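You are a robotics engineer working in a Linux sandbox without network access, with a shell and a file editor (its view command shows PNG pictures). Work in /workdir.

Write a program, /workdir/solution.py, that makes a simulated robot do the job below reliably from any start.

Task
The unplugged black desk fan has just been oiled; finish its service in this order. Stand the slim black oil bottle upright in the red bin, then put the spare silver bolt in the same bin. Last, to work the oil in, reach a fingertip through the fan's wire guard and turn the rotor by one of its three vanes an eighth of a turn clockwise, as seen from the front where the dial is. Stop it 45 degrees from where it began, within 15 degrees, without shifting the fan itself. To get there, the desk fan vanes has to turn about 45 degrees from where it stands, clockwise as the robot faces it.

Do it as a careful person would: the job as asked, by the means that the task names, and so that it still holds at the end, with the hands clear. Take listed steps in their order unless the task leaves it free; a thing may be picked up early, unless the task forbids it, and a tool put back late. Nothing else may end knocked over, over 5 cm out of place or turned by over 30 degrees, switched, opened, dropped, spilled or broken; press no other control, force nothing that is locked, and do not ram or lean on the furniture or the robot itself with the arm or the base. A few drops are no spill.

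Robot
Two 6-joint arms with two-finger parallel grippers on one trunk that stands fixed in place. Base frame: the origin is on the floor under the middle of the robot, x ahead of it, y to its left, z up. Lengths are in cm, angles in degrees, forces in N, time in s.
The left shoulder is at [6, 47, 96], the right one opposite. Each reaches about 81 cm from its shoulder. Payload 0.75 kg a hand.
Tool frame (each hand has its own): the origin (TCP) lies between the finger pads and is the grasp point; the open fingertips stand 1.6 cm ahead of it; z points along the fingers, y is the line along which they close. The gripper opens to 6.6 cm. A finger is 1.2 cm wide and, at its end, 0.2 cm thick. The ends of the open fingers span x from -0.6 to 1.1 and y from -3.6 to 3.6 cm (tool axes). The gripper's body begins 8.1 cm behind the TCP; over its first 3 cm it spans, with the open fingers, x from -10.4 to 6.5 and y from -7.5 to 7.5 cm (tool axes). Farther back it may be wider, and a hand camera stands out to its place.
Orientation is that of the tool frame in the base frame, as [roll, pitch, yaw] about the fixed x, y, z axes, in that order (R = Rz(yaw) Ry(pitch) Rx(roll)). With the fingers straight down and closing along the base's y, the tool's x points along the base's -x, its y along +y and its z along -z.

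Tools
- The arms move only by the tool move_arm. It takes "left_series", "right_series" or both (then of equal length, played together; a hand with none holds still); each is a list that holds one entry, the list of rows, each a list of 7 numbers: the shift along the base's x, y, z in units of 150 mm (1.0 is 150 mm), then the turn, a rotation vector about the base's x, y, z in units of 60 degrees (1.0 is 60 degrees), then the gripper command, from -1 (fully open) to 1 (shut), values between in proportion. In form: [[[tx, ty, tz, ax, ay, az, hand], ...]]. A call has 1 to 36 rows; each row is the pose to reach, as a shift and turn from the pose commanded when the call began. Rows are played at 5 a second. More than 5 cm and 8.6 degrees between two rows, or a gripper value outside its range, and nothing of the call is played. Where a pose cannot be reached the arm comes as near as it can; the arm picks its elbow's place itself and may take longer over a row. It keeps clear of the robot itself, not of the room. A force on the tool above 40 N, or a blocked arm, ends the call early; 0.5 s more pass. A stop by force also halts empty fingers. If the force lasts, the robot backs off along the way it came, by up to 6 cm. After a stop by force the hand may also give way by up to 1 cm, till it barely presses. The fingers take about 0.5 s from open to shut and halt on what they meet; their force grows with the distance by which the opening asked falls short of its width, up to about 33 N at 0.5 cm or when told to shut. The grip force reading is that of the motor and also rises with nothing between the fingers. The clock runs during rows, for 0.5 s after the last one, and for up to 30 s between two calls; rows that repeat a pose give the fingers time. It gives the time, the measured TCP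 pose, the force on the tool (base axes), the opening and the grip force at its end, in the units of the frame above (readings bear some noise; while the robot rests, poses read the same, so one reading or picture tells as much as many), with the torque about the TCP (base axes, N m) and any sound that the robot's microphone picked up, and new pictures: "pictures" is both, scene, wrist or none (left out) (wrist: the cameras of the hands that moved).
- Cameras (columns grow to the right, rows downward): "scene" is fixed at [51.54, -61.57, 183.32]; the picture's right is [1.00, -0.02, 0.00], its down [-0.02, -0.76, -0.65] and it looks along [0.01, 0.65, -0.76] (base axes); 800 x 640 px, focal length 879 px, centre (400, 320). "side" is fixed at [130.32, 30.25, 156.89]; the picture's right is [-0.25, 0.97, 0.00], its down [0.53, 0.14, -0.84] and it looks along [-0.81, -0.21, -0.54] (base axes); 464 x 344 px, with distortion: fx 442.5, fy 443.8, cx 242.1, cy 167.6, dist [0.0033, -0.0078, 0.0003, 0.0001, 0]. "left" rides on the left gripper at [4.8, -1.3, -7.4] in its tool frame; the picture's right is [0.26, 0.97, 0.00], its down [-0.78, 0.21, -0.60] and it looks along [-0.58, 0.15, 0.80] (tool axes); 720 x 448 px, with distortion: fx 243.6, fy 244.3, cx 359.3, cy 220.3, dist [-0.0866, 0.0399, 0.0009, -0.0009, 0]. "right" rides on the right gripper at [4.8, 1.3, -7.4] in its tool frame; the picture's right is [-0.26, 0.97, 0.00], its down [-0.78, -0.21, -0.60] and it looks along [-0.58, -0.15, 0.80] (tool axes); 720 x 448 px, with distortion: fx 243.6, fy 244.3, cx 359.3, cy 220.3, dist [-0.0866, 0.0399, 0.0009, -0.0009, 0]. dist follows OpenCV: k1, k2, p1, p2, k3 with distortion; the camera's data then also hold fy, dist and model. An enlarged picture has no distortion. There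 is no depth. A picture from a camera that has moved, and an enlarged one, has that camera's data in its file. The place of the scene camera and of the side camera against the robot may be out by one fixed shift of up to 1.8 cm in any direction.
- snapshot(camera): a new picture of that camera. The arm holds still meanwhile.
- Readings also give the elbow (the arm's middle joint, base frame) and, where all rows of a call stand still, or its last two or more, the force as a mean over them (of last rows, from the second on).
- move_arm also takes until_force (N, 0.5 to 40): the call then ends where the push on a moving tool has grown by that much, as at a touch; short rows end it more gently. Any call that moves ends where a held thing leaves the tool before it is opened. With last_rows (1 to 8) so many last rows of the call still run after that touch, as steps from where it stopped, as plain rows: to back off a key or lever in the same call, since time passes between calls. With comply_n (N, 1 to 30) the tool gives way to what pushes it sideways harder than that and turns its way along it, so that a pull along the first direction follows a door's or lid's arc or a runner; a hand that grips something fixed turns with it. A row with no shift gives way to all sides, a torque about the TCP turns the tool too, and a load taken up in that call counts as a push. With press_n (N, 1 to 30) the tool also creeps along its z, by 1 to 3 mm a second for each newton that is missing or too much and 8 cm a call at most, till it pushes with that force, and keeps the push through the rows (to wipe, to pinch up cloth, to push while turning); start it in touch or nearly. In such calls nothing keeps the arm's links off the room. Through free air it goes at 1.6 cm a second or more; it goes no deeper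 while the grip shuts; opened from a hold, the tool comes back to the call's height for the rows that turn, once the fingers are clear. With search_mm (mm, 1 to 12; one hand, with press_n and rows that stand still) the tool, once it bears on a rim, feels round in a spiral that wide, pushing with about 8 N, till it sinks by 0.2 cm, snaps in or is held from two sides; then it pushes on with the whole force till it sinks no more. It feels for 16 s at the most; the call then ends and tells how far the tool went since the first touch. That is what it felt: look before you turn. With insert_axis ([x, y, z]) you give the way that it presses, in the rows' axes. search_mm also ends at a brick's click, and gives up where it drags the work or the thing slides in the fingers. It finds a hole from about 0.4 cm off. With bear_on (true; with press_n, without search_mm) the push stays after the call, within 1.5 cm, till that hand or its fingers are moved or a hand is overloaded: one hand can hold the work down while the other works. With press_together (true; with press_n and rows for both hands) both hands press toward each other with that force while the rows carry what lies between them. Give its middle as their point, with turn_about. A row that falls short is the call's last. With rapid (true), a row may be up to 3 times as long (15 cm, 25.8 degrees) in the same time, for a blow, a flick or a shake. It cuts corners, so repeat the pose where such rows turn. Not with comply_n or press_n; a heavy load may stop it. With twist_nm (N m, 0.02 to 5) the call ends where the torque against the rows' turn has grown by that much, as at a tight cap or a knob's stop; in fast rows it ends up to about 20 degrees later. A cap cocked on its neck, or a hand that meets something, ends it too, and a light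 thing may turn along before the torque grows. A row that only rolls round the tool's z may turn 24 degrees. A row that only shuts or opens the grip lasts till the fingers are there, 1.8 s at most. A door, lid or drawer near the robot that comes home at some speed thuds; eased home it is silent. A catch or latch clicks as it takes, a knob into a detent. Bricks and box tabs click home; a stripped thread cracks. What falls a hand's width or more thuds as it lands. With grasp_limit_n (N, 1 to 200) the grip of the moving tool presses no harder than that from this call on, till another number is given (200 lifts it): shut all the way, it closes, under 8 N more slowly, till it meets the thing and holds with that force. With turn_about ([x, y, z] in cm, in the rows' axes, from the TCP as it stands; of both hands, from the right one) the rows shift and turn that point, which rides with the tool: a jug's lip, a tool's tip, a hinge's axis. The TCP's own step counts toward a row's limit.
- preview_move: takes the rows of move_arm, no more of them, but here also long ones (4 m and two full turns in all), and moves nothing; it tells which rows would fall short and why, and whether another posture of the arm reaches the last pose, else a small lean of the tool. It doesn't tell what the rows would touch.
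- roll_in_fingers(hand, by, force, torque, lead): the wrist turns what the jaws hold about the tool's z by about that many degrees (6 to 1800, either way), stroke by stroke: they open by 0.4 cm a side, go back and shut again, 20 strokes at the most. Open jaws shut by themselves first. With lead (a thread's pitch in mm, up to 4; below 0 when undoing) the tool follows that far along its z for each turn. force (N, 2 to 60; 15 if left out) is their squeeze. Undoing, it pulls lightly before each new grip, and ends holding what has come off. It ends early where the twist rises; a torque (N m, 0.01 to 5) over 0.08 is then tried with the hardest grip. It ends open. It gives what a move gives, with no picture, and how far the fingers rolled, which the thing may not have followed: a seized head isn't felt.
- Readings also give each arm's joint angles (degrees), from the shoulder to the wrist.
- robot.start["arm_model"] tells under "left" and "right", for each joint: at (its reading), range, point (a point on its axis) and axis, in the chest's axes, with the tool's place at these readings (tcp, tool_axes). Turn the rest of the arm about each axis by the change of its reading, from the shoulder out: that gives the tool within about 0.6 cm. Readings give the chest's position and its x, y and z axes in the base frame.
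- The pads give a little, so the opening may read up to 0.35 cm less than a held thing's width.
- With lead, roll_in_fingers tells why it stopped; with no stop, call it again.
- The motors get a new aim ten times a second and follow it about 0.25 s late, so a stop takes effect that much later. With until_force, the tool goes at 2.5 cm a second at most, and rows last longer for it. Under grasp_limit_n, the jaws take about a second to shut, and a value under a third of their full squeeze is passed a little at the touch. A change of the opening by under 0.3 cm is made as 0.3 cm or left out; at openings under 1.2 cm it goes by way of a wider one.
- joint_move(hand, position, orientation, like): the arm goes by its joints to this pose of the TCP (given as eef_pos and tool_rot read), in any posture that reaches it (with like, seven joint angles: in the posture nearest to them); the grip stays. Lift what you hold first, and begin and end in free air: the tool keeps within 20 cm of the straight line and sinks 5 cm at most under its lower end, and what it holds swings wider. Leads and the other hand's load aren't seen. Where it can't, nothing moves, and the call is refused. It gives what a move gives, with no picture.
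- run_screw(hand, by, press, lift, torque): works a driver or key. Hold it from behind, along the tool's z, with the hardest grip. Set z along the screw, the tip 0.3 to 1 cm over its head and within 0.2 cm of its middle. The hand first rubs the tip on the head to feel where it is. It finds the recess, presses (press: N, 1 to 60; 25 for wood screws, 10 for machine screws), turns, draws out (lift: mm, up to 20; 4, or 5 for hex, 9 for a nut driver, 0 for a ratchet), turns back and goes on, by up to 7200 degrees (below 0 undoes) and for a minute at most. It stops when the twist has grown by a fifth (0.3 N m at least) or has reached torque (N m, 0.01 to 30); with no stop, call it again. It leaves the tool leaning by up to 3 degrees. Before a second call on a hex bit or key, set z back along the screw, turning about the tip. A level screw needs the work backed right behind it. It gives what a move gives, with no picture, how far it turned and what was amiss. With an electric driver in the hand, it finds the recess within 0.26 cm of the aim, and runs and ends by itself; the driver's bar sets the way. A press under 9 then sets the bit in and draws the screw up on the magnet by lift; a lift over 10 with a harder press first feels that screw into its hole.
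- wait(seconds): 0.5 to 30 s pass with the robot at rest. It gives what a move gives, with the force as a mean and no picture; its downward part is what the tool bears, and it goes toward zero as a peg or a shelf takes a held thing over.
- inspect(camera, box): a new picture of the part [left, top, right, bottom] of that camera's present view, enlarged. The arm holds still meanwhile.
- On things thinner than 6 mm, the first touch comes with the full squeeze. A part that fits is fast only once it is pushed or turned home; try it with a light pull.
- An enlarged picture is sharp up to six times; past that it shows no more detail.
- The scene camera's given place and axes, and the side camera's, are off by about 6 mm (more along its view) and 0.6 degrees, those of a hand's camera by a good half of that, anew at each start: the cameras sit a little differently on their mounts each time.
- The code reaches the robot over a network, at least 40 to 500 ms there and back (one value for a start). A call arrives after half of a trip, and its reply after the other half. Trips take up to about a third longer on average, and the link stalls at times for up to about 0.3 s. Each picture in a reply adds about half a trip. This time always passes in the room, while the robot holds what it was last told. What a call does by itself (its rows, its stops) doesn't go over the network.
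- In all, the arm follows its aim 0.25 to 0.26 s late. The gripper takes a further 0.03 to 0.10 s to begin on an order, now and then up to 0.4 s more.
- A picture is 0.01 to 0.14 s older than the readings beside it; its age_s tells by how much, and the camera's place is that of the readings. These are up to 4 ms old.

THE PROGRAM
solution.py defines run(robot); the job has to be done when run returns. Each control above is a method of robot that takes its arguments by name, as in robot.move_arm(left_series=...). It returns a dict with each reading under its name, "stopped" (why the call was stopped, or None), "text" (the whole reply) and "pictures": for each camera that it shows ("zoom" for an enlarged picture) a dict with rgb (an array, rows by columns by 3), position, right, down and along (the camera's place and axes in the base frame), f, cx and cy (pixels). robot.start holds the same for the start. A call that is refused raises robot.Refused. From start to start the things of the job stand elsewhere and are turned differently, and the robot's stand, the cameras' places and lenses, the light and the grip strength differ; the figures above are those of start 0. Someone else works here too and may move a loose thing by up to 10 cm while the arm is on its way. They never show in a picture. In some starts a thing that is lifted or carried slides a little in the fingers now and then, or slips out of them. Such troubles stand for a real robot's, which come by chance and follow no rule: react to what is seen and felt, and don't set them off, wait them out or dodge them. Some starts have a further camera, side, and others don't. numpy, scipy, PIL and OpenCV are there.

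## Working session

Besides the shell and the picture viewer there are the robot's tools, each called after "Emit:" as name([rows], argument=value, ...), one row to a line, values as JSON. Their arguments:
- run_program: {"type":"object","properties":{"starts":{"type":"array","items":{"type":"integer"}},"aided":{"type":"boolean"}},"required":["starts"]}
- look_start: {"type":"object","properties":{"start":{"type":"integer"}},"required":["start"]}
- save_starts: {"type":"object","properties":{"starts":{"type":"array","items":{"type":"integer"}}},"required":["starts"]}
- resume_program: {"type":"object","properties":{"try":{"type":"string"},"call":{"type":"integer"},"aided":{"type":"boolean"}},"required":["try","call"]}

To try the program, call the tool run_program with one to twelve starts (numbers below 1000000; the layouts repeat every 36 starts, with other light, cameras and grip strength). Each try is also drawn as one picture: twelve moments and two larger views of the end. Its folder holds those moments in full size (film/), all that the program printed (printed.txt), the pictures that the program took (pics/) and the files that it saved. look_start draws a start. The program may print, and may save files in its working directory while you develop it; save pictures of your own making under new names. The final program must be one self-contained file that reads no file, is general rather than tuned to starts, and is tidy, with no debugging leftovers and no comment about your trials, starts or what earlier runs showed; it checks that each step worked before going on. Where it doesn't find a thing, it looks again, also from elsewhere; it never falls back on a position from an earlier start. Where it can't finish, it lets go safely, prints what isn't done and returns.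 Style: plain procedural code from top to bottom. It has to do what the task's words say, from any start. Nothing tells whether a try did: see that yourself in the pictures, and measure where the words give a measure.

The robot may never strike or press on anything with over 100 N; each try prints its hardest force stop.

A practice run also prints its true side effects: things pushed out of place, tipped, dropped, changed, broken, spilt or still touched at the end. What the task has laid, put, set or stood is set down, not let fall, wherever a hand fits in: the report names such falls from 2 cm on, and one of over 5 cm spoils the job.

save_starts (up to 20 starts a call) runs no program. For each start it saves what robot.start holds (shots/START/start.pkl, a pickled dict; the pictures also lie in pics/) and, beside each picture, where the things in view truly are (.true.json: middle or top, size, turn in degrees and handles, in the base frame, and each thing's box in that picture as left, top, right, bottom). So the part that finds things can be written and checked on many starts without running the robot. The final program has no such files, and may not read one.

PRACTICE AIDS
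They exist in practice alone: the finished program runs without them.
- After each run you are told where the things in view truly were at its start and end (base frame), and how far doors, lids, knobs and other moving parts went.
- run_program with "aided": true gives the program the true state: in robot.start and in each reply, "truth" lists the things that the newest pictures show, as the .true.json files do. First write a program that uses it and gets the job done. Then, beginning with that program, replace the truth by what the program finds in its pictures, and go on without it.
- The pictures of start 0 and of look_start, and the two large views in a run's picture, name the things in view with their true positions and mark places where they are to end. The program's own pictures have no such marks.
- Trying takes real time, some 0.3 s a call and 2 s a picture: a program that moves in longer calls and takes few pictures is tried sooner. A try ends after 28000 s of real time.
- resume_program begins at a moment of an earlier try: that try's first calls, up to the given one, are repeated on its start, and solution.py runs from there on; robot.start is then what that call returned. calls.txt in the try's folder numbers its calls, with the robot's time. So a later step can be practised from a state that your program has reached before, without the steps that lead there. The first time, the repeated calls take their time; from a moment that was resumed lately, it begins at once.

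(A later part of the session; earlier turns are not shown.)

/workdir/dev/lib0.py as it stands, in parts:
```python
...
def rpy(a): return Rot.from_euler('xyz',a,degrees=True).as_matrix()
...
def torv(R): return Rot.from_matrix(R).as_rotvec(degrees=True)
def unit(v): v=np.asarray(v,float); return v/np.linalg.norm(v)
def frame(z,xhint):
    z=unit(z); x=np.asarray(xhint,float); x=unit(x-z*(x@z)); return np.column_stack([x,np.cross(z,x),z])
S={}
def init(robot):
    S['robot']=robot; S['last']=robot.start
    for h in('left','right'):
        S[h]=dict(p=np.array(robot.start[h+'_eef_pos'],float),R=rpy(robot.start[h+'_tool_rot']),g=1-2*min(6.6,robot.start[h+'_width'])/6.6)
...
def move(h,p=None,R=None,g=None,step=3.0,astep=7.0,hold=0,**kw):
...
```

```bash
cd /workdir; cat >> dev/lib0.py <<'E'
def axrot(a,t):
    a=np.asarray(a,float); K=np.array([[0,-a[2],a[1]],[a[2],0,-a[0]],[-a[1],a[0],0]])
    return np.eye(3)+np.sin(t)*K+(1-np.cos(t))*K@K
def fk(start,h,q):
    m=start['arm_model'][h]; R=np.eye(3); t=np.zeros(3); P=[];A=[]
    for i in range(7):
        a=np.array(m['axis'][i]); c=np.array(m['point'][i])
        P.append(R@c+t)
        if i==2: A.append(np.zeros(3)); continue
        a=unit(a); A.append(R@a)
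        Q=axrot(a,np.radians(q[i]-m['at'][i])); t=t+R@(c-Q@c); R=R@Q
    o=np.array(start['chest position'])
    return R@np.array(m['tcp'])+t+o, R@np.array(m['tool_axes']).T, np.array(P)+o, np.array(A)
def ik(start,h,p,R,q0):
    q=np.array(q0,float); rng=np.array(start['arm_model'][h]['range'])
    for it in range(60):
        pp,RR,P,A=fk(start,h,q)
        e=np.r_[p-pp,20*np.radians(torv(R@RR.T))]
        if np.linalg.norm(e)<0.02: break
        J=np.vstack([np.cross(A,pp-P).T,20*A.T])
        dq=np.degrees(J.T@np.linalg.solve(J@J.T+0.5*np.eye(6),e))
        q=np.clip(q+dq*min(1,15/np.abs(dq).max()),rng[:,0],rng[:,1])
    return q,np.linalg.norm(e)
E
cat > /tmp/t.py <<'E'
exec(open('dev/lib0.py').read())
s=pickle.load(open('shots/1/start.pkl','rb'))
L=pickle.load(open('runs/002_start1/log.pkl','rb'))
for r in L:
    if 'right_eef_pos' in r:
        p,R,_,_=fk(s,'right',r['right_joint angles']); print(p-r['right_eef_pos'],torv(R@rpy(r['right_tool_rot']).T))
q0=s['right_joint angles']
for z,x in [([1,0,0],[0,0,-1]),([1,0,0],[0,-1,0]),([1,0,0],[0,-1,1]),([1,0.3,0],[0,0,-1]),([1,0.3,-0.3],[0,0,-1])]:
  for p in ([68,-20,121],[68,-10,111],[68,-30,111],[68,-20,102]):
    q,e=ik(s,'right',np.array(p),frame(z,x),[44.3, 9.5, 0.0, 102.1, -74.4, 40.9, 92.6]); print(z,x,p,np.round(q),round(e,2))
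E
python3 /tmp/t.py
```

```text
[0.00401263 0.02546381 0.02520787] [-0.01205108 -0.04580505 -0.00425648]
[-0.00057239 -0.02157515  0.03537971] [ 0.00726791 -0.00826891 -0.02000315]
[ 0.03311948 -0.05022708 -0.02833999] [ 0.01742776  0.01333269 -0.10682652]
[ 0.03311897 -0.04023526 -0.05835217] [ 0.01699598  0.09733101 -0.16135095]
[1, 0, 0] [0, 0, -1] [68, -20, 121] [ 33.  30.   0.  57. -84.  33.  83.] 0.02
[1, 0, 0] [0, 0, -1] [68, -10, 111] [ 41.  47.   0.  45. -92.  41.  93.] 0.01
[1, 0, 0] [0, 0, -1] [68, -30, 111] [  22.   23.    0.   87. -130.   29.  134.] 0.0
[1, 0, 0] [0, 0, -1] [68, -20, 102] [  33.   38.    0.   79. -126.   42.  134.] 0.01
[1, 0, 0] [0, -1, 0] [68, -20, 121] [ 33.  30.   0.  57. -85.  33.  -7.] 0.0
[1, 0, 0] [0, -1, 0] [68, -10, 111] [ 41.  47.   0.  45. -92.  41.   3.] 0.01
[1, 0, 0] [0, -1, 0] [68, -30, 111] [  22.   23.    0.   87. -130.   30.   44.] 0.0
[1, 0, 0] [0, -1, 0] [68, -20, 102] [  33.   38.    0.   79. -126.   42.   44.] 0.0
[1, 0, 0] [0, -1, 1] [68, -20, 121] [ 33.  30.   0.  57. -85.  33. -52.] 0.0
[1, 0, 0] [0, -1, 1] [68, -10, 111] [ 41.  47.   0.  45. -92.  41. -42.] 0.01
[1, 0, 0] [0, -1, 1] [68, -30, 111] [  22.   23.    0.   87. -130.   30.   -1.] 0.01
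[1, 0, 0] [0, -1, 1] [68, -20, 102] [  33.   38.    0.   79. -126.   42.   -1.] 0.0
[1, 0.3, 0] [0, 0, -1] [68, -20, 121] [ 26.  24.   0.  65. -88.  10.  88.] 0.01
[1, 0.3, 0] [0, 0, -1] [68, -10, 111] [  36.   39.    0.   60. -114.   21.  115.] 0.0
[1, 0.3, 0] [0, 0, -1] [68, -30, 111] [  15.   21.    0.   90. -175.   21.  175.] 1.8
[1, 0.3, 0] [0, 0, -1] [68, -20, 102] [  26.   35.    0.   86. -161.   32.  164.] 0.01
[1, 0.3, -0.3] [0, 0, -1] [68, -20, 121] [ 26.  28.   0.  49. -18.  31.  18.] 0.0
[1, 0.3, -0.3] [0, 0, -1] [68, -10, 111] [ 36.  40.   0.  48. -45.  27.  47.] 0.01
[1, 0.3, -0.3] [0, 0, -1] [68, -30, 111] [ 15.  20.   0.  82.  20.   5. -20.] 0.01
[1, 0.3, -0.3] [0, 0, -1] [68, -20, 102] [  26.   31.    0.   80. -119.   11.  122.] 0.0
```

```bash
cd /workdir; cat >> dev/lib0.py <<'E'
CAMP={'right':np.array([4.8,1.3,-7.4]),'left':np.array([4.8,-1.3,-7.4])}
def proj(c,P):
    P=np.asarray(P,float); d=P-c['position']; z=d@c['along']; x=d@c['right']/z; y=d@c['down']/z
    if 'dist' in c:
        k1,k2,p1,p2,k3=c['dist']; r=x*x+y*y; f=1+k1*r+k2*r*r+k3*r**3
        x,y=x*f+2*p1*x*y+p2*(r+2*x*x),y*f+p1*(r+2*y*y)+2*p2*x*y
    return np.stack([c['f']*x+c['cx'],c.get('fy',c['f'])*y+c['cy']],-1)
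def rays(c,uv):
    uv=np.asarray(uv,float); sh=uv.shape[:-1]
    K=np.array([[c['f'],0,c['cx']],[0,c.get('fy',c['f']),c['cy']],[0,0,1]])
    n=cv2.undistortPoints(uv.reshape(-1,1,2),K,np.array(c.get('dist',np.zeros(5)),float)).reshape(-1,2)
    d=n[:,:1]*c['right']+n[:,1:]*c['down']+c['along']
    return (d/np.linalg.norm(d,axis=1,keepdims=True)).reshape(*sh,3)
def zoom(robot,cam,c,P,rad):
    uv=proj(c,P); s=rad*c['f']/((np.array(P)-c['position'])@c['along']); H,W=c['rgb'].shape[:2]
    box=[int(max(0,uv[0]-s)),int(max(0,uv[1]-s)),int(min(W,uv[0]+s)),int(min(H,uv[1]+s))]
    return robot.inspect(camera=cam,box=box)
def truth(r,name):
    return [t for t in r['truth'] if name in t['name'] and 'centre' in t][0]
E
cat > dev/e2.py <<'E'
def run(robot):
    init(robot)
    log=[]
    hub=np.array(truth(robot.start,'vanes')['centre'])
    def view(cp,z,x):
        R=frame(z,x); r=move('right',np.array(cp)-R@CAMP['right'],R,pictures='wrist',hold=1); log.append(r)
        log.append(zoom(robot,'right',r['pictures']['right'],hub,16)); return r
    view([33,hub[1],hub[2]],[1,0.1,-0.3],[0,0,-1])
    log.append(robot.snapshot(camera='scene'))
    sc=robot.start['pictures']['scene']
    log.append(zoom(robot,'scene',sc,hub,17))
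    log.append(zoom(robot,'scene',sc,S['right']['p']-8*S['right']['R'][:,2],15))
    log.append(zoom(robot,'side',robot.start['pictures']['side'],S['right']['p']-8*S['right']['R'][:,2],15))
    view([42,hub[1],hub[2]],[1,0.1,-0.4],[0,0,-1])
    view([42,hub[1]-15,hub[2]],[1,0.7,-0.4],[0,0,-1])
    view([42,hub[1],hub[2]+15],[1,0.1,-1.4],[0,0,-1])
    view([42,hub[1]+12,hub[2]],[1,-0.4,-0.4],[0,0,-1])
    pickle.dump(log,open('log.pkl','wb'))
E
cat dev/lib0.py dev/e2.py > solution.py
```

```text
(no output)
```

Emit:
run_program(starts=[1], aided=true)

```text
start 1: the program ran to its end; ended at 15 s after 14 calls; force stops 0; side effects: none; picture: runs/003_start1/film.png
truly, at the start (base frame, cm): sealed contact oil bottle middle [50.1, -9.5, 91.5], turned 113.0 degrees; rework bin top [55.3, 12.7, 85.3], turned 121.0 degrees; bolt middle [52.4, -19.7, 85.9], turned 49.0 degrees; rework bin middle [55.3, 12.7, 88.0], turned 121.0 degrees; desk fan vanes middle [69.3, -20.0, 111.5], turned to -0.0 degrees (shut 0.0, open 180.0)
truly, at the end (base frame, cm): sealed contact oil bottle middle [50.1, -9.5, 91.5], turned 113.0 degrees; rework bin top [55.3, 12.7, 85.3], turned 121.0 degrees; bolt middle [52.4, -19.7, 85.9], turned 49.0 degrees; rework bin middle [55.3, 12.7, 88.0], turned 121.0 degrees; desk fan vanes middle [69.3, -20.0, 111.5], turned to -0.0 degrees (shut 0.0, open 180.0); desk fan speed dial middle [66.5, -20.0, 89.7], turned to 0.0 degrees (shut 0.0, open 120.0); desk fan middle [73.5, -20.0, 104.9], turned -90.0 degrees; flashed board middle [81.0, 8.0, 85.6], turned -90.0 degrees; programming jig power switch middle [88.6, -9.0, 89.8], turned to -7.0 degrees (shut -7.0, open 7.0); desk fan cord middle [81.1, -29.7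, 86.1]
truly, parts that move: desk fan vanes turns from 0 (shut) to 180 (open) degrees: -0 at the start, -0 to -0 on the way, -0 at the end; desk fan speed dial turns from 0 (shut) to 120 (open) degrees: 0 at the start, 0 to 0 on the way, 0 at the end; programming jig flash key slides from 0 (shut) to 3 (open) mm: -0 at the start, -0 to -0 on the way, -0 at the end; programming jig test key slides from 0 (shut) to 3 (open) mm: -0 at the start, -0 to -0 on the way, -0 at the end; programming jig power switch turns from -7 (shut) to 7 (open) degrees: -7 at the start, -7 to -7 on the way, -7 at the end
t 3.1 right [41.38, -20.53, 114.15] [179.8, 73.8, -174.6] F [-1.0, 1.4, 7.5] T [-0.1, 0.07, -0.42] w 6.6 0.1 q [56.5, -10.7, 0.0, 113.8, -79.8, 49.2, 93.6] cmd [ 41.55 -20.45 113.98] stop None
t 7.2 right [50.65, -20.57, 112.85] [-179.2, 68.1, -173.7] F [-11.6, -9.3, -4.4] T [-0.26, 0.01, -0.41] w 6.6 0.1 q [43.3, 1.1, 0.0, 99.7, -68.0, 37.9, 78.7] cmd [ 50.74 -20.43 113.22] stop None
t 9.2 right [50.66, -26.08, 111.97] [-178.3, 68.7, -156.9] F [12.8, 9.9, 2.3] T [-0.21, 0.25, -0.2] w 6.6 0.1 q [27.4, -8.1, 0.0, 112.2, -37.9, 9.3, 39.1] cmd [ 49.73 -31.18 113.76] stop None
t 11.7 right [50.65, -17.36, 121.17] [-172.6, 40.5, -175.8] F [-16.1, -16.1, -17.6] T [0.15, -0.06, 0.12] w 6.6 0.0 q [44.6, 28.7, 0.0, 27.3, -31.1, 94.9, 32.2] cmd [ 50.3  -20.48 123.29] stop None
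t 14.6 right [49.73, -9.37, 110.84] [-173.6, 74.1, 156.3] F [-14.3, -26.7, -5.9] T [0.16, 0.1, 0.42] w 6.6 0.0 q [60.2, 42.5, 0.0, 43.3, -74.3, 91.6, 84.3] cmd [ 49.51 -12.4  113.42] stop None
```

```bash
cd /workdir; python3 -c "
import pickle
L=pickle.load(open('runs/003_start1/log.pkl','rb'))
for r in L:
    print([l for l in r['text'].split('\n') if not l.startswith(('left_','right_','chest','time'))])
"; ls runs/003_start1/pics/*.png
```

```text
["right joints allow a turn about the tool's z of: [80.0, -270.0]"]
['1.90 times; it has an f, cx and cy of its own']
['taken']
['1.73 times; it has an f, cx and cy of its own']
['1.86 times; it has an f, cx and cy of its own']
['3.79 times; it has an f, cx and cy of its own']
["right joints allow a turn about the tool's z of: [90.0, -250.0]"]
['1.47 times; it has an f, cx and cy of its own']
["right hand out of reach, approached as far as the arm can: row 3 (row 3: the arm can't take that pose from this posture; short by 0.6 cm and 1.0 degrees)", "right joints allow a turn about the tool's z of: [140.0, -210.0]"]
['1.54 times; it has an f, cx and cy of its own']
['right hand out of reach, approached as far as the arm can: row 6 (row 6: the arm is stretched; short by 0.4 cm and 1.0 degrees)', "right joints allow a turn about the tool's z of: [140.0, -200.0]"]
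['1.62 times; it has an f, cx and cy of its own']
["right joints allow a turn about the tool's z of: [90.0, -260.0]"]
['1.64 times; it has an f, cx and cy of its own']
runs/003_start1/pics/000_left.png
runs/003_start1/pics/000_right.png
runs/003_start1/pics/000_scene.png
runs/003_start1/pics/000_side.png
runs/003_start1/pics/001_right.png
runs/003_start1/pics/002_zoom.png
runs/003_start1/pics/003_scene.png
runs/003_start1/pics/004_zoom.png
runs/003_start1/pics/005_zoom.png
runs/003_start1/pics/006_zoom.png
runs/003_start1/pics/007_right.png
runs/003_start1/pics/008_zoom.png
runs/003_start1/pics/009_right.png
runs/003_start1/pics/011_zoom.png
runs/003_start1/pics/012_right.png
runs/003_start1/pics/013_zoom.png
runs/003_start1/pics/014_right.png
runs/003_start1/pics/016_zoom.png
```

```bash
cd /workdir; cat > mont.py <<'E'
import sys,cv2,numpy as np
out,cols,w,h=sys.argv[1],int(sys.argv[2]),int(sys.argv[3]),int(sys.argv[4])
ims=[]
for f in sys.argv[5:]:
    m=cv2.imread(f); s=min(w/m.shape[1],h/m.shape[0]); m=cv2.resize(m,None,fx=s,fy=s,interpolation=cv2.INTER_AREA if s<1 else cv2.INTER_CUBIC)
    c=np.zeros((h,w,3),np.uint8); c[:m.shape[0],:m.shape[1]]=m[:h,:w]; cv2.putText(c,f.split('/')[-1][:-4],(4,14),0,0.5,(0,255,255),1); ims.append(c)
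while len(ims)%cols: ims.append(np.zeros_like(ims[0]))
cv2.imwrite(out,np.vstack([np.hstack(ims[i:i+cols]) for i in range(0,len(ims),cols)]))
E
cd runs/003_start1/pics; python3 /workdir/mont.py /tmp/a.png 3 640 640 002_zoom.png 008_zoom.png 004_zoom.png 005_zoom.png 006_zoom.png 013_zoom.png
```

```text
(no output)
```

View /tmp/a.png

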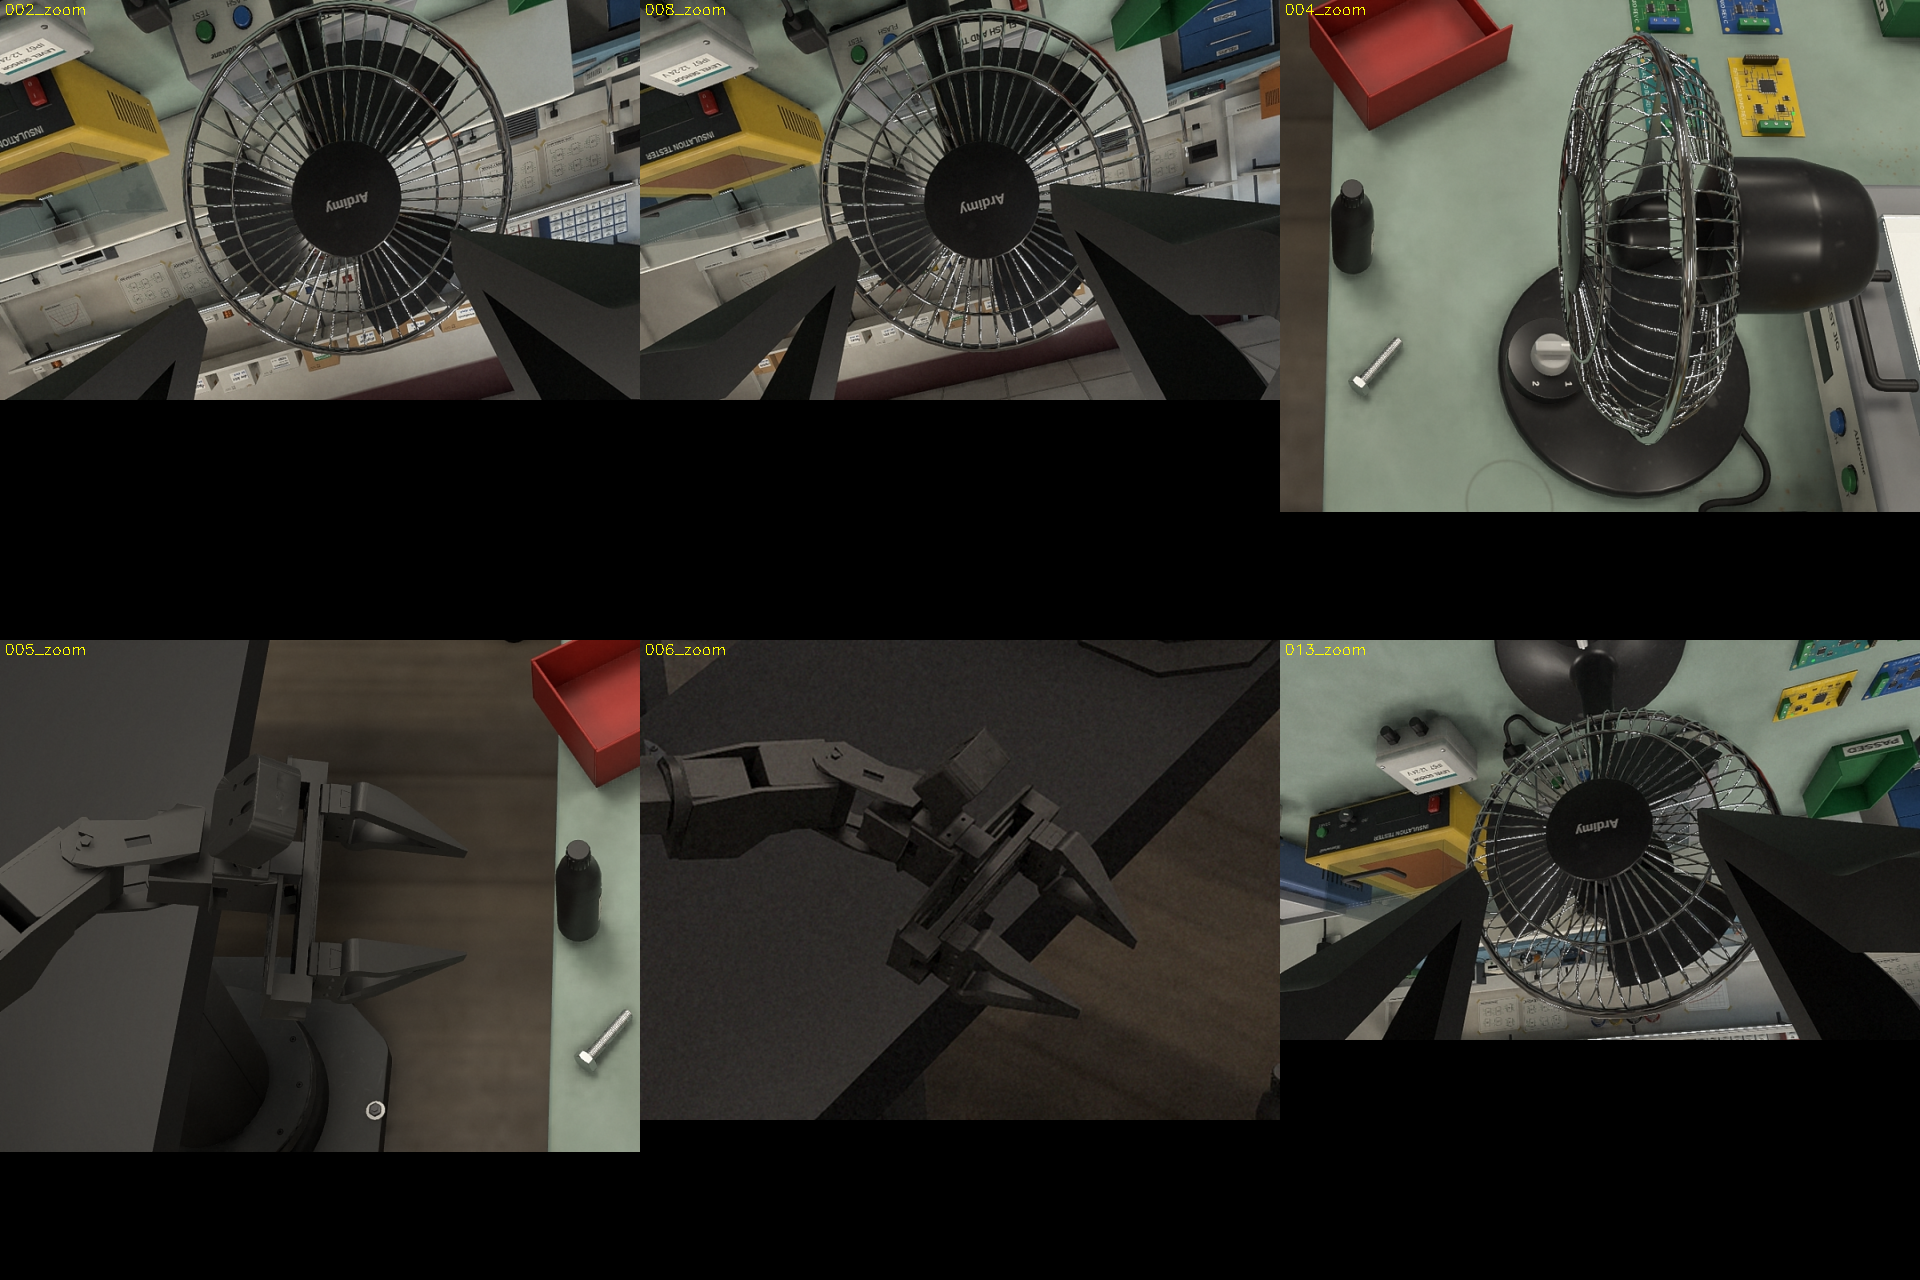

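```bash
cd /workdir; cat > /tmp/t.py <<'E'
exec(open('dev/lib0.py').read())
L=pickle.load(open('runs/003_start1/log.pkl','rb'))
hub=np.array([69.3,-20,111.5])
ims=[]
for r in (L[1],L[7],):
    c=r['pictures']['zoom']
    g=np.arange(-320,320)/20
    P=hub+g[None,:,None]*[0,-1,0]+g[:,None,None]*[0,0,-1]
    m=proj(c,P).astype(np.float32)
    im=cv2.remap(c['rgb'][:,:,::-1],m[...,0],m[...,1],cv2.INTER_CUBIC)
    for rr in (5,10,12.5): cv2.circle(im,(320,320),int(rr*20),(0,255,0),1)
    ims.append(im)
c=L[3]['pictures']['zoom']
im=c['rgb'][:,:,::-1].copy()
a=np.linspace(0,2*np.pi,60)
for x,rr,col in((69.3,12.5,(0,255,0)),(64.5,3.7,(0,0,255)),(65,8.5,(255,0,0))):
    P=np.stack([x+0*a,-20+rr*np.cos(a),111.5+rr*np.sin(a)],1)
    for u in proj(c,P): cv2.circle(im,tuple(int(v) for v in u),1,col,-1)
ims.append(im[:640,100:740])
cv2.imwrite('/tmp/a.png',np.hstack(ims))
E
python3 /tmp/t.py
```

```text
(no output)
```

View /tmp/a.png

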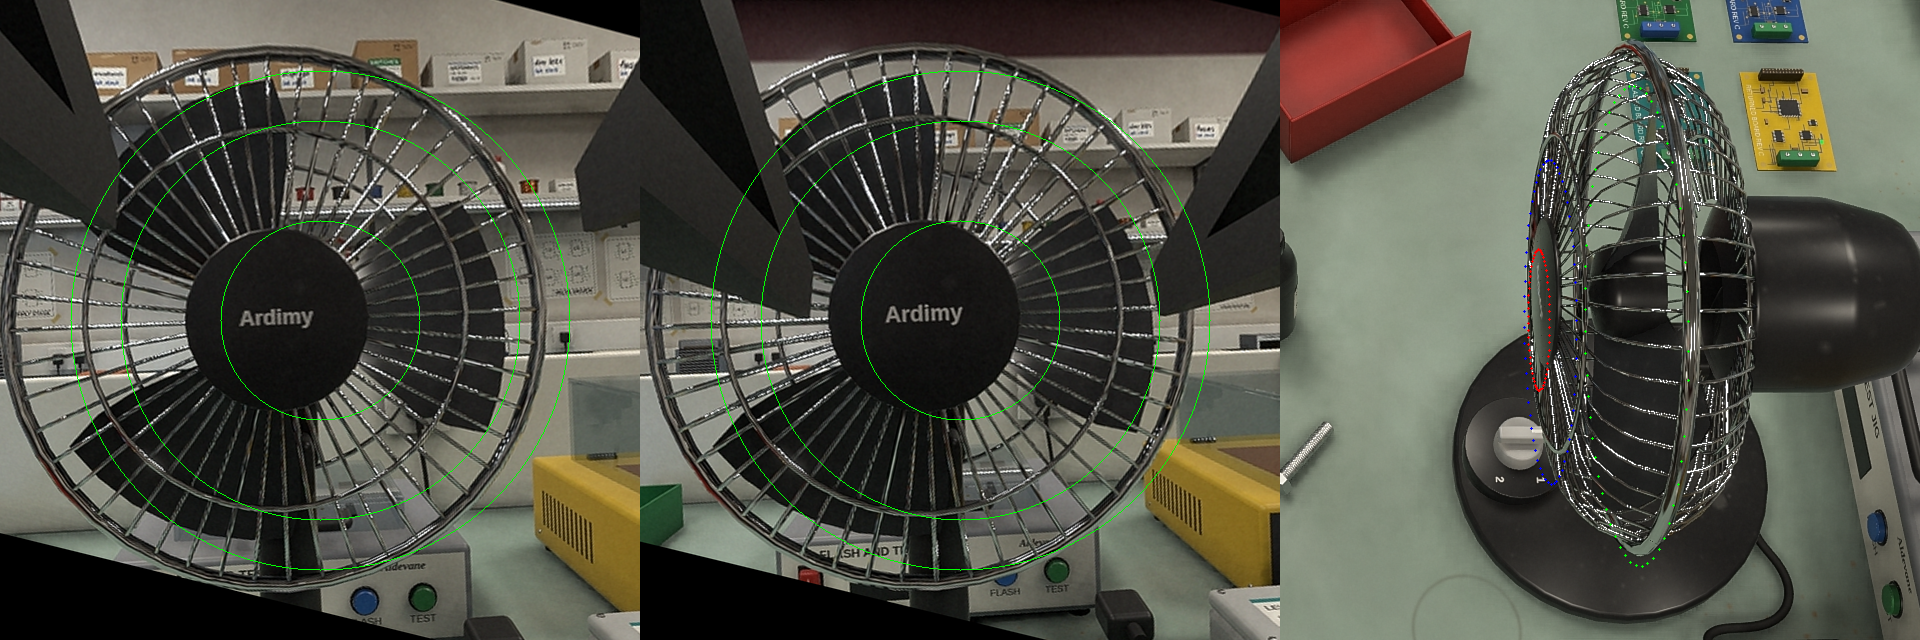

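```bash
cd /workdir; cat > dev/e3.py <<'E'
def run(robot):
    init(robot)
    log=[]
    hub=np.array(truth(robot.start,'vanes')['centre'])
    sc=robot.start['pictures']['scene']
    def at(a,r,x): a=np.radians(a); return np.array([x,hub[1]-r*np.cos(a),hub[2]+r*np.sin(a)])
    R=frame([1,0,0],[0,0,-1])
    move('right',[45,-25,118],R,g=1)
    move('right',at(60,7.5,60),R,g=1,hold=2,pictures='wrist')
    for x in (62,63,64,65,66,67,68,69,70):
        r=move('right',at(60,7.5,x),step=0.5,until_force=10)
        if r['stopped']: break
    log.append(robot.snapshot(camera='right'))
    r=zoom(robot,'scene',sc,hub+[-4,0,5],12); log.append(r); print(truth(r,'vanes'))
    if x==70:
        for a in range(55,-16,-5):
            r=move('right',at(a,7.5,70),step=0.5,until_force=10,pictures='wrist' if a%15==0 else 'none')
            if 'truth' in r: print(a,[t['now'] for t in r['truth'] if 'vanes' in t['name']])
            if r['stopped']: break
    r=zoom(robot,'scene',sc,hub+[-4,0,5],12); log.append(r); print(truth(r,'vanes'))
    move('right',S['right']['p']-[12,0,0],pictures='wrist')
    pickle.dump(log,open('log.pkl','wb'))
E
cat dev/lib0.py dev/e3.py > solution.py
```

```text
(no output)
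```

Emit:
run_program(starts=[1], aided=true)

```text
start 1: the program ran to its end; ended at 22 s after 16 calls; force stops 0; side effects: none; picture: runs/004_start1/film.png
truly, at the start (base frame, cm): sealed contact oil bottle middle [50.1, -9.5, 91.5], turned 113.0 degrees; rework bin top [55.3, 12.7, 85.3], turned 121.0 degrees; bolt middle [52.4, -19.7, 85.9], turned 49.0 degrees; rework bin middle [55.3, 12.7, 88.0], turned 121.0 degrees; desk fan vanes middle [69.3, -20.0, 111.5], turned to -0.0 degrees (shut 0.0, open 180.0)
truly, at the end (base frame, cm): sealed contact oil bottle middle [50.1, -9.5, 91.5], turned 113.0 degrees; rework bin top [55.3, 12.7, 85.3], turned 121.0 degrees; bolt middle [52.4, -19.7, 85.9], turned 49.0 degrees; rework bin middle [55.3, 12.7, 88.0], turned 121.0 degrees; desk fan vanes middle [73.0, -20.8, 111.5], turned to 1.0 degrees (shut 0.0, open 180.0); desk fan middle [77.0, -20.0, 104.9], turned -79.0 degrees; desk fan speed dial middle [70.2, -21.4, 89.7], turned to 0.0 degrees (shut 0.0, open 120.0); desk fan cord middle [85.1, -27.4, 86.4]; programming jig flash key middle [88.8, -25.5, 89.6], slid to -0.0 (shut 0.0, open 0.3); desk fan plug middle [86.3, -33.3, 87.1], turned -117.0 degrees; programming jig test key middle [88.8, -30.0, 89.6], slid to -0.0 (shut 0.0, open 0.3); level sensor middle [78.6, -46.0, 87.5], turned -90.0 degrees; programming jig power switch middle [88.6, -9.0, 89.8], turned to -7.0 degrees (shut -7.0, open 7.0)
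truly, parts that move: desk fan vanes turns from 0 (shut) to 180 (open) degrees: -0 at the start, -0 to 1 on the way, 1 at the end; desk fan speed dial turns from 0 (shut) to 120 (open) degrees: 0 at the start, 0 to 0 on the way, 0 at the end; programming jig flash key slides from 0 (shut) to 3 (open) mm: -0 at the start, -0 to -0 on the way, -0 at the end; programming jig test key slides from 0 (shut) to 3 (open) mm: -0 at the start, -0 to -0 on the way, -0 at the end; programming jig power switch turns from -7 (shut) to 7 (open) degrees: -7 at the start, -7 to -7 on the way, -7 at the end; programming jig clamp turns from 0 (shut) to 80 (open) degrees: -0 at the start, -0 to -0 on the way, -0 at the end
top None
t 8.5 right [62.91, -23.75, 117.42] [-123.5, 89.6, -123.6] F [-19.1, -9.4, -3.2] T [-0.07, -0.17, -0.44] w 0.0 25.5 q [32.3, 16.4, 0.0, 84.4, -105.9, 33.8, 108.7] cmd [ 63.   -23.75 118.  ] stop None
t 9.7 right [63.82, -23.77, 117.78] [-68.8, 89.7, -69.0] F [-19.2, -10.0, -2.5] T [-0.06, -0.17, -0.47] w 0.0 25.8 q [31.6, 17.9, 0.0, 81.7, -105.1, 33.1, 107.5] cmd [ 64.   -23.75 118.  ] stop None
t 10.9 right [64.7, -23.81, 118.07] [-35.0, 89.5, -35.4] F [-20.0, -10.1, -2.1] T [-0.03, -0.16, -0.41] w 0.0 25.6 q [31.1, 19.3, 0.0, 79.1, -104.1, 32.5, 106.1] cmd [ 65.   -23.75 118.  ] stop None
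t 12.2 right [65.51, -23.77, 118.38] [-11.6, 89.3, -11.8] F [-20.8, -9.2, -0.6] T [-0.03, -0.15, -0.47] w 0.0 25.9 q [30.5, 20.6, 0.0, 76.7, -103.3, 31.6, 105.0] cmd [ 66.   -23.75 118.  ] stop None
t 13.4 right [66.63, -24.19, 118.52] [-10.9, 89.2, -11.5] F [-20.9, -11.4, -0.3] T [-0.06, -0.16, -0.47] w 0.0 25.6 q [29.5, 22.3, 0.0, 73.9, -102.1, 30.9, 103.3] cmd [ 67.   -23.75 118.  ] stop None
t 14.6 right [67.6, -24.39, 118.66] [-9.8, 89.0, -10.7] F [-21.6, -11.1, 0.7] T [-0.09, -0.12, -0.49] w 0.0 25.6 q [28.9, 24.1, 0.0, 71.0, -100.6, 30.4, 101.5] cmd [ 68.   -23.75 118.  ] stop None
t 15.7 right [68.63, -24.51, 118.77] [-11.7, 88.9, -12.7] F [-22.4, -10.1, 1.4] T [-0.08, -0.16, -0.45] w 0.0 25.6 q [28.2, 25.9, 0.0, 68.0, -98.9, 29.6, 99.4] cmd [ 69.   -23.75 118.  ] stop None
t 16.9 right [69.64, -24.33, 118.48] [-11.8, 89.1, -12.8] F [-22.0, -11.3, 0.9] T [-0.09, -0.14, -0.5] w 0.0 25.8 q [27.8, 28.1, 0.0, 64.7, -96.9, 28.9, 97.2] cmd [ 70.   -23.75 118.  ] stop None
{'name': 'desk fan vanes', 'centre': [74.9, -20.1, 112.2], 'moves': 'turns', 'axis': [0.98, 0.19, -0.08], 'pivot': [77.5, -19.5, 112.0], 'now': 0.6, 'shut_open': [0.0, 180.0]}
t 19.3 right [69.78, -24.54, 118.4] [-15.8, 88.7, -16.6] F [-9.1, -4.8, -2.7] T [-0.06, 0.04, 0.39] w 0.0 25.5 q [27.4, 28.2, 0.0, 65.0, -98.3, 28.5, 98.4] cmd [ 70.   -24.3  117.64] stop stopped in row 2 (right hand): the force on the tool changed by as much as was asked; the commanded pose now lies on the row's line, as far along as the tool got
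55 [0.6]
{'name': 'desk fan vanes', 'centre': [74.9, -20.2, 112.2], 'moves': 'turns', 'axis': [0.98, 0.21, -0.07], 'pivot': [77.6, -19.7, 112.0], 'now': 0.6, 'shut_open': [0.0, 180.0]}
t 21.3 right [58.12, -24.02, 118.23] [-54.6, 89.0, -55.1] F [15.6, 10.5, 2.5] T [0.05, 0.25, 0.35] w 0.0 25.6 q [35.8, 8.6, 0.0, 94.4, -107.8, 38.4, 111.1] cmd [ 58.   -24.3  117.64] stop None
```

```bash
cd /workdir/runs/004_start1; head -c 1500 printed.txt; ls pics/*.png; cd pics; python3 /workdir/mont.py /tmp/a.png 2 800 560 $(ls *.png | grep -v ^000 | head -4)
```

```text
t 3.3 right [44.91, -25.05, 118.03] [120.8, 89.7, 120.8] F [0.4, -1.6, 6.0] T [0.03, 0.22, 0.33] w 0.0 25.5 q [49.2, -10.8, 0.0, 117.2, -103.4, 51.2, 111.3] cmd [ 45. -25. 118.] stop None
t 5.6 right [59.92, -23.67, 117.49] [-121.1, 89.5, -121.2] F [-14.4, -9.0, -3.9] T [-0.1, -0.18, -0.31] w 0.0 25.6 q [34.5, 11.8, 0.0, 90.9, -107.2, 36.5, 110.8] cmd [ 60.   -23.75 118.  ] stop None
t 7.3 right [61.94, -23.74, 117.28] [-128.1, 89.5, -128.2] F [-16.3, -8.0, -3.9] T [-0.05, -0.18, -0.35] w 0.0 26.2 q [33.0, 14.9, 0.0, 86.8, -106.7, 34.7, 109.9] cmd [ 62.   -23.75 118.  ] stop None
t 8.5 right [62.91, -23.75, 117.42] [-123.5, 89.6, -123.6] F [-19.1, -9.4, -3.2] T [-0.07, -0.17, -0.44] w 0.0 25.5 q [32.3, 16.4, 0.0, 84.4, -105.9, 33.8, 108.7] cmd [ 63.   -23.75 118.  ] stop None
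t 9.7 right [63.82, -23.77, 117.78] [-68.8, 89.7, -69.0] F [-19.2, -10.0, -2.5] T [-0.06, -0.17, -0.47] w 0.0 25.8 q [31.6, 17.9, 0.0, 81.7, -105.1, 33.1, 107.5] cmd [ 64.   -23.75 118.  ] stop None
t 10.9 right [64.7, -23.81, 118.07] [-35.0, 89.5, -35.4] F [-20.0, -10.1, -2.1] T [-0.03, -0.16, -0.41] w 0.0 25.6 q [31.1, 19.3, 0.0, 79.1, -104.1, 32.5, 106.1] cmd [ 65.   -23.75 118.  ] stop None
t 12.2 right [65.51, -23.77, 118.38] [-11.6, 89.3, -11.8] F [-20.8, -9.2, -0.6] T [-0.03, -0.15, -0.47] w 0.0 25.9 q [30.5, 20.6, 0.0, 76.7, -103.3, 31.6, 105.0] cmd [ 66.   -23.75 118.  ] stop None
t 13.4 right [66.63, -24.19, 118.52] [-10.9, 89.2, -11.5] F [-20.9, -11.4, -0.3] T [-0.06, -0.16, -0.47] w 0.0 25.6 pics/000_left.png
pics/000_right.png
pics/000_scene.png
pics/000_side.png
pics/002_right.png
pics/015_right.png
pics/016_zoom.png
pics/018_zoom.png
pics/019_right.png
```

View /tmp/a.png

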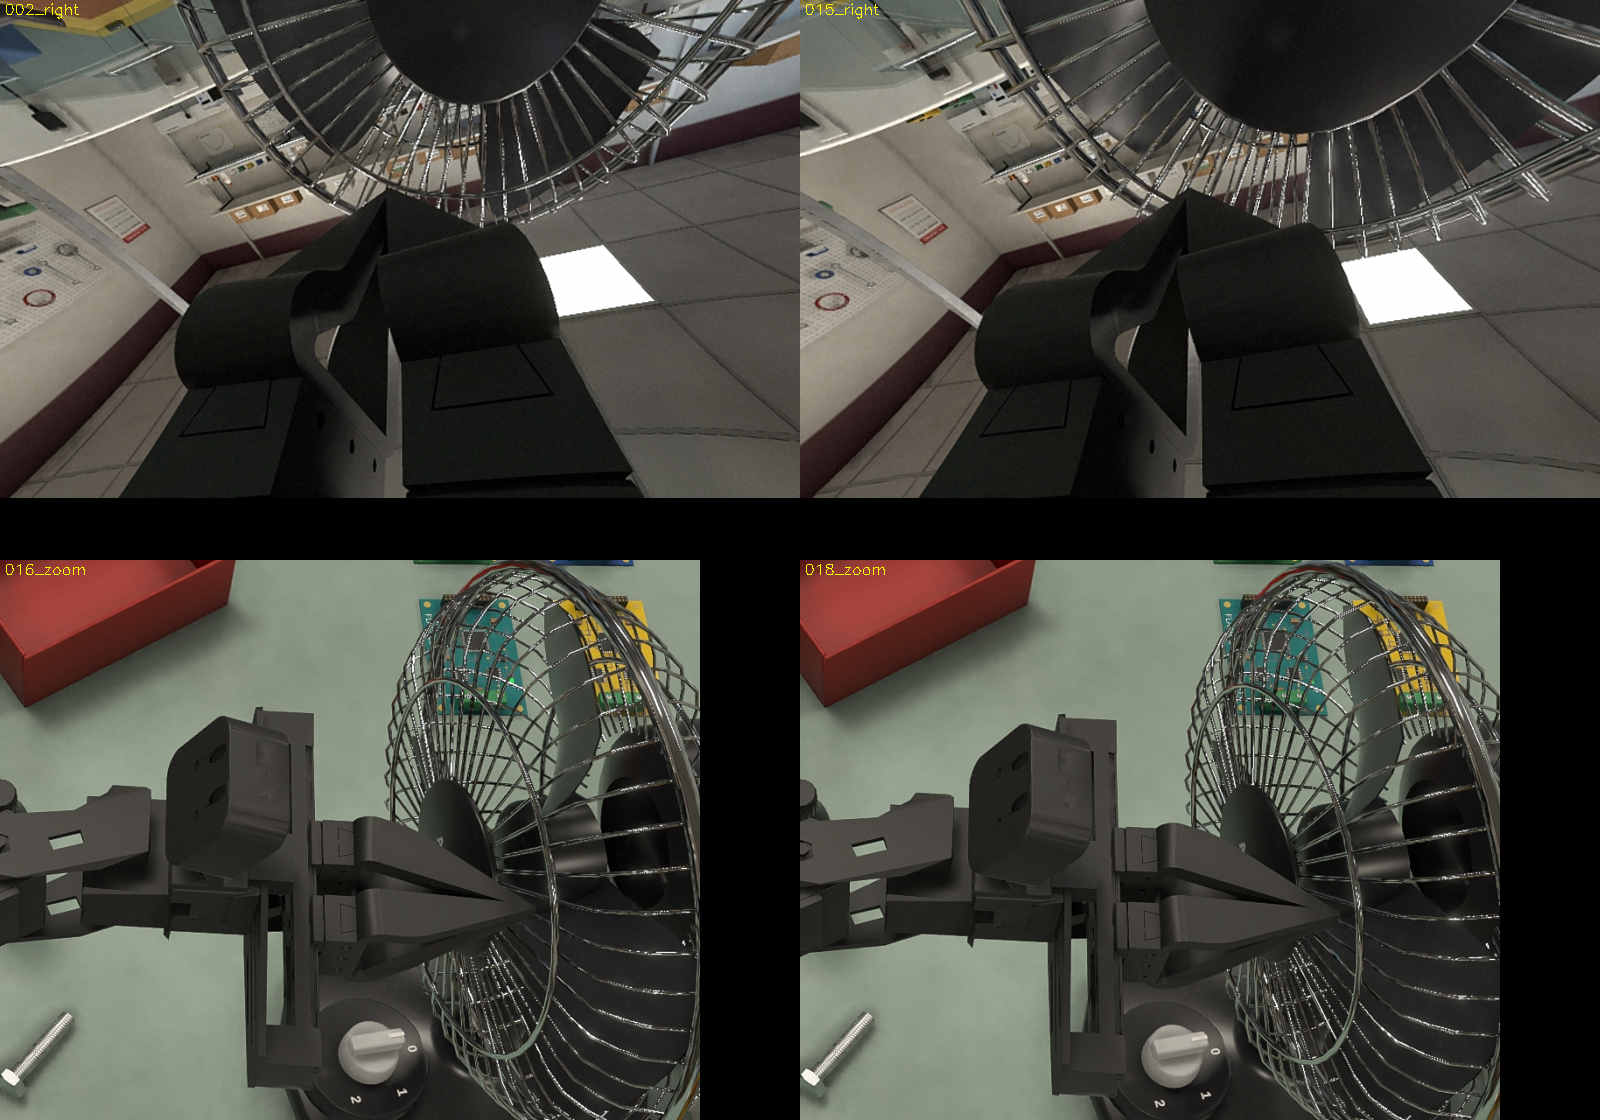

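```bash
cd /workdir; cat > dev/e4.py <<'E'
def run(robot):
    global show
    init(robot)
    log=[]
    hub=np.array(truth(robot.start,'vanes')['centre'])
    sc=robot.start['pictures']['scene']
    def at(a,r,x): a=np.radians(a); return np.array([x,hub[1]-r*np.cos(a),hub[2]+r*np.sin(a)])
    R=frame([1,0,0],[0,0,-1])
    show=lambda r,h:None
    move('right',[45,-25,118],R,g=1)
    for a,rr in [(60,5.5),(70,6),(80,6.3),(85,10.7),(80,10.7),(76,10.7),(72,10.7),(60,10.7),(45,10.7),(180,6.2),(180,10.7)]:
        r=move('right',at(a,rr,60),R,g=1,hold=1,pictures='wrist')
        t0=truth(r,'vanes')
        for x in np.arange(62.4,70,0.5):
            r=move('right',at(a,rr,x),step=0.5,pictures='wrist'); t=truth(r,'vanes')
            d=np.array(t['pivot'])-t0['pivot']
            if np.abs(d).max()>0.15: break
        print(a,rr,'cmd x',x,r['right_eef_pos'],'moved',np.round(d,1),t['axis'],t['now'],t['pivot'])
        log.append(robot.inspect(camera='right',box=[280,110,420,230]))
        log.append(zoom(robot,'scene',sc,at(a,rr,66),5))
        move('right',at(a,rr,60),step=1)
    pickle.dump(log,open('log.pkl','wb'))
E
cat dev/lib0.py dev/e4.py > solution.py
```

```text
(no output)
```

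Emit:
run_program(starts=[1], aided=true)

```text
start 1: the program ran to its end; ended at 98 s after 83 calls; force stops 0; side effects: none; picture: runs/005_start1/film.png
truly, at the start (base frame, cm): sealed contact oil bottle middle [50.1, -9.5, 91.5], turned 113.0 degrees; rework bin top [55.3, 12.7, 85.3], turned 121.0 degrees; bolt middle [52.4, -19.7, 85.9], turned 49.0 degrees; rework bin middle [55.3, 12.7, 88.0], turned 121.0 degrees; desk fan vanes middle [69.3, -20.0, 111.5], turned to -0.0 degrees (shut 0.0, open 180.0)
truly, at the end (base frame, cm): sealed contact oil bottle middle [50.1, -9.5, 91.5], turned 113.0 degrees; rework bin top [55.3, 12.7, 85.3], turned 121.0 degrees; bolt middle [52.4, -19.7, 85.9], turned 49.0 degrees; rework bin middle [55.3, 12.7, 88.0], turned 121.0 degrees; desk fan vanes middle [69.2, -19.8, 111.5], turned to -0.2 degrees (shut 0.0, open 180.0); desk fan middle [73.4, -19.9, 104.9], turned -91.0 degrees; desk fan speed dial middle [66.4, -19.8, 89.7], turned to 0.0 degrees (shut 0.0, open 120.0); programming jig power switch middle [88.6, -9.0, 89.8], turned to -7.0 degrees (shut -7.0, open 7.0); flashed board middle [81.0, 8.0, 85.6], turned -90.0 degrees; desk fan cord middle [81.0, -29.8, 86.1]; programming jig flash key middle [88.8, -25.5, 89.6], slid to -0.0 (shut 0.0, open 0.3); desk fan plug middle [83.8, -34.0, 87.1], turned -88.0 degrees; programming jig test key middle [88.8, -30.0, 89.6], slid to -0.0 (shut 0.0, open 0.3); returned board middle [90.0, 8.0, 85.6], turned -90.0 degrees; programming jig clamp middle [100.3, -20.0, 95.8], turned to -0.0 degrees (shut 0.0, open 80.0); logger board middle [81.0, 20.0, 85.6], turned -90.0 degrees
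truly, parts that move: desk fan vanes turns from 0 (shut) to 180 (open) degrees: -0 at the start, -0.2 to -0 on the way, -0.2 at the end; desk fan speed dial turns from 0 (shut) to 120 (open) degrees: 0 at the start, 0 to 0 on the way, 0 at the end; programming jig flash key slides from 0 (shut) to 3 (open) mm: -0 at the start, -0 to -0 on the way, -0 at the end; programming jig test key slides from 0 (shut) to 3 (open) mm: -0 at the start, -0 to -0 on the way, -0 at the end; programming jig power switch turns from -7 (shut) to 7 (open) degrees: -7 at the start, -7 to -7 on the way, -7 at the end; programming jig clamp turns from 0 (shut) to 80 (open) degrees: -0 at the start, -0 to -0 on the way, -0 at the end
60 5.5 cmd x 62.9 [62.72, -22.67, 115.77] moved [0.2 0.  0.1] [1.0, 0.0, -0.01] -0.0 [72.2, -20.0, 111.6]
70 6 cmd x 63.4 [63.01, -22.07, 116.74] moved [0.5 0.  0.1] [1.0, 0.0, -0.02] -0.0 [72.5, -20.0, 111.6]
80 6.3 cmd x 62.9 [62.67, -20.93, 117.13] moved [0.2 0.  0. ] [1.0, 0.0, -0.01] -0.0 [72.2, -20.0, 111.5]
85 10.7 cmd x 63.9 [63.62, -20.74, 121.69] moved [0.5 0.  0.1] [1.0, 0.0, -0.02] -0.0 [72.5, -20.0, 111.6]
80 10.7 cmd x 63.9 [63.69, -21.81, 121.6] moved [0.5 0.  0.1] [1.0, 0.0, -0.02] -0.0 [72.5, -20.0, 111.6]
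76 10.7 cmd x 63.9 [63.62, -22.51, 121.28] moved [0.5 0.  0.1] [1.0, 0.0, -0.02] -0.0 [72.5, -20.0, 111.6]
72 10.7 cmd x 63.9 [63.73, -23.31, 121.25] moved [0.5 0.  0.1] [1.0, 0.0, -0.02] -0.0 [72.5, -20.0, 111.6]
60 10.7 cmd x 63.9 [63.63, -25.17, 120.23] moved [0.4 0.  0.1] [1.0, 0.0, -0.01] -0.0 [72.4, -20.0, 111.6]
45 10.7 cmd x 63.9 [63.63, -27.47, 118.67] moved [0.3 0.  0.1] [1.0, 0.0, -0.01] -0.0 [72.3, -20.0, 111.6]
180 6.2 cmd x 63.4 [62.92, -13.7, 111.11] moved [0.5 0.  0.1] [1.0, 0.0, -0.02] -0.0 [72.5, -20.0, 111.6]
180 10.7 cmd x 63.9 [63.45, -9.08, 111.02] moved [0.5 0.  0.1] [1.0, -0.01, -0.02] -0.1 [72.5, -20.0, 111.6]
```

```bash
cd /workdir/runs/005_start1/pics; Z=($(ls *zoom.png)); python3 /workdir/mont.py /tmp/a.png 4 480 400 ${Z[@]:2:2} ${Z[@]:6:8} ${Z[@]:18:2} 
```

```text
(no output)
```

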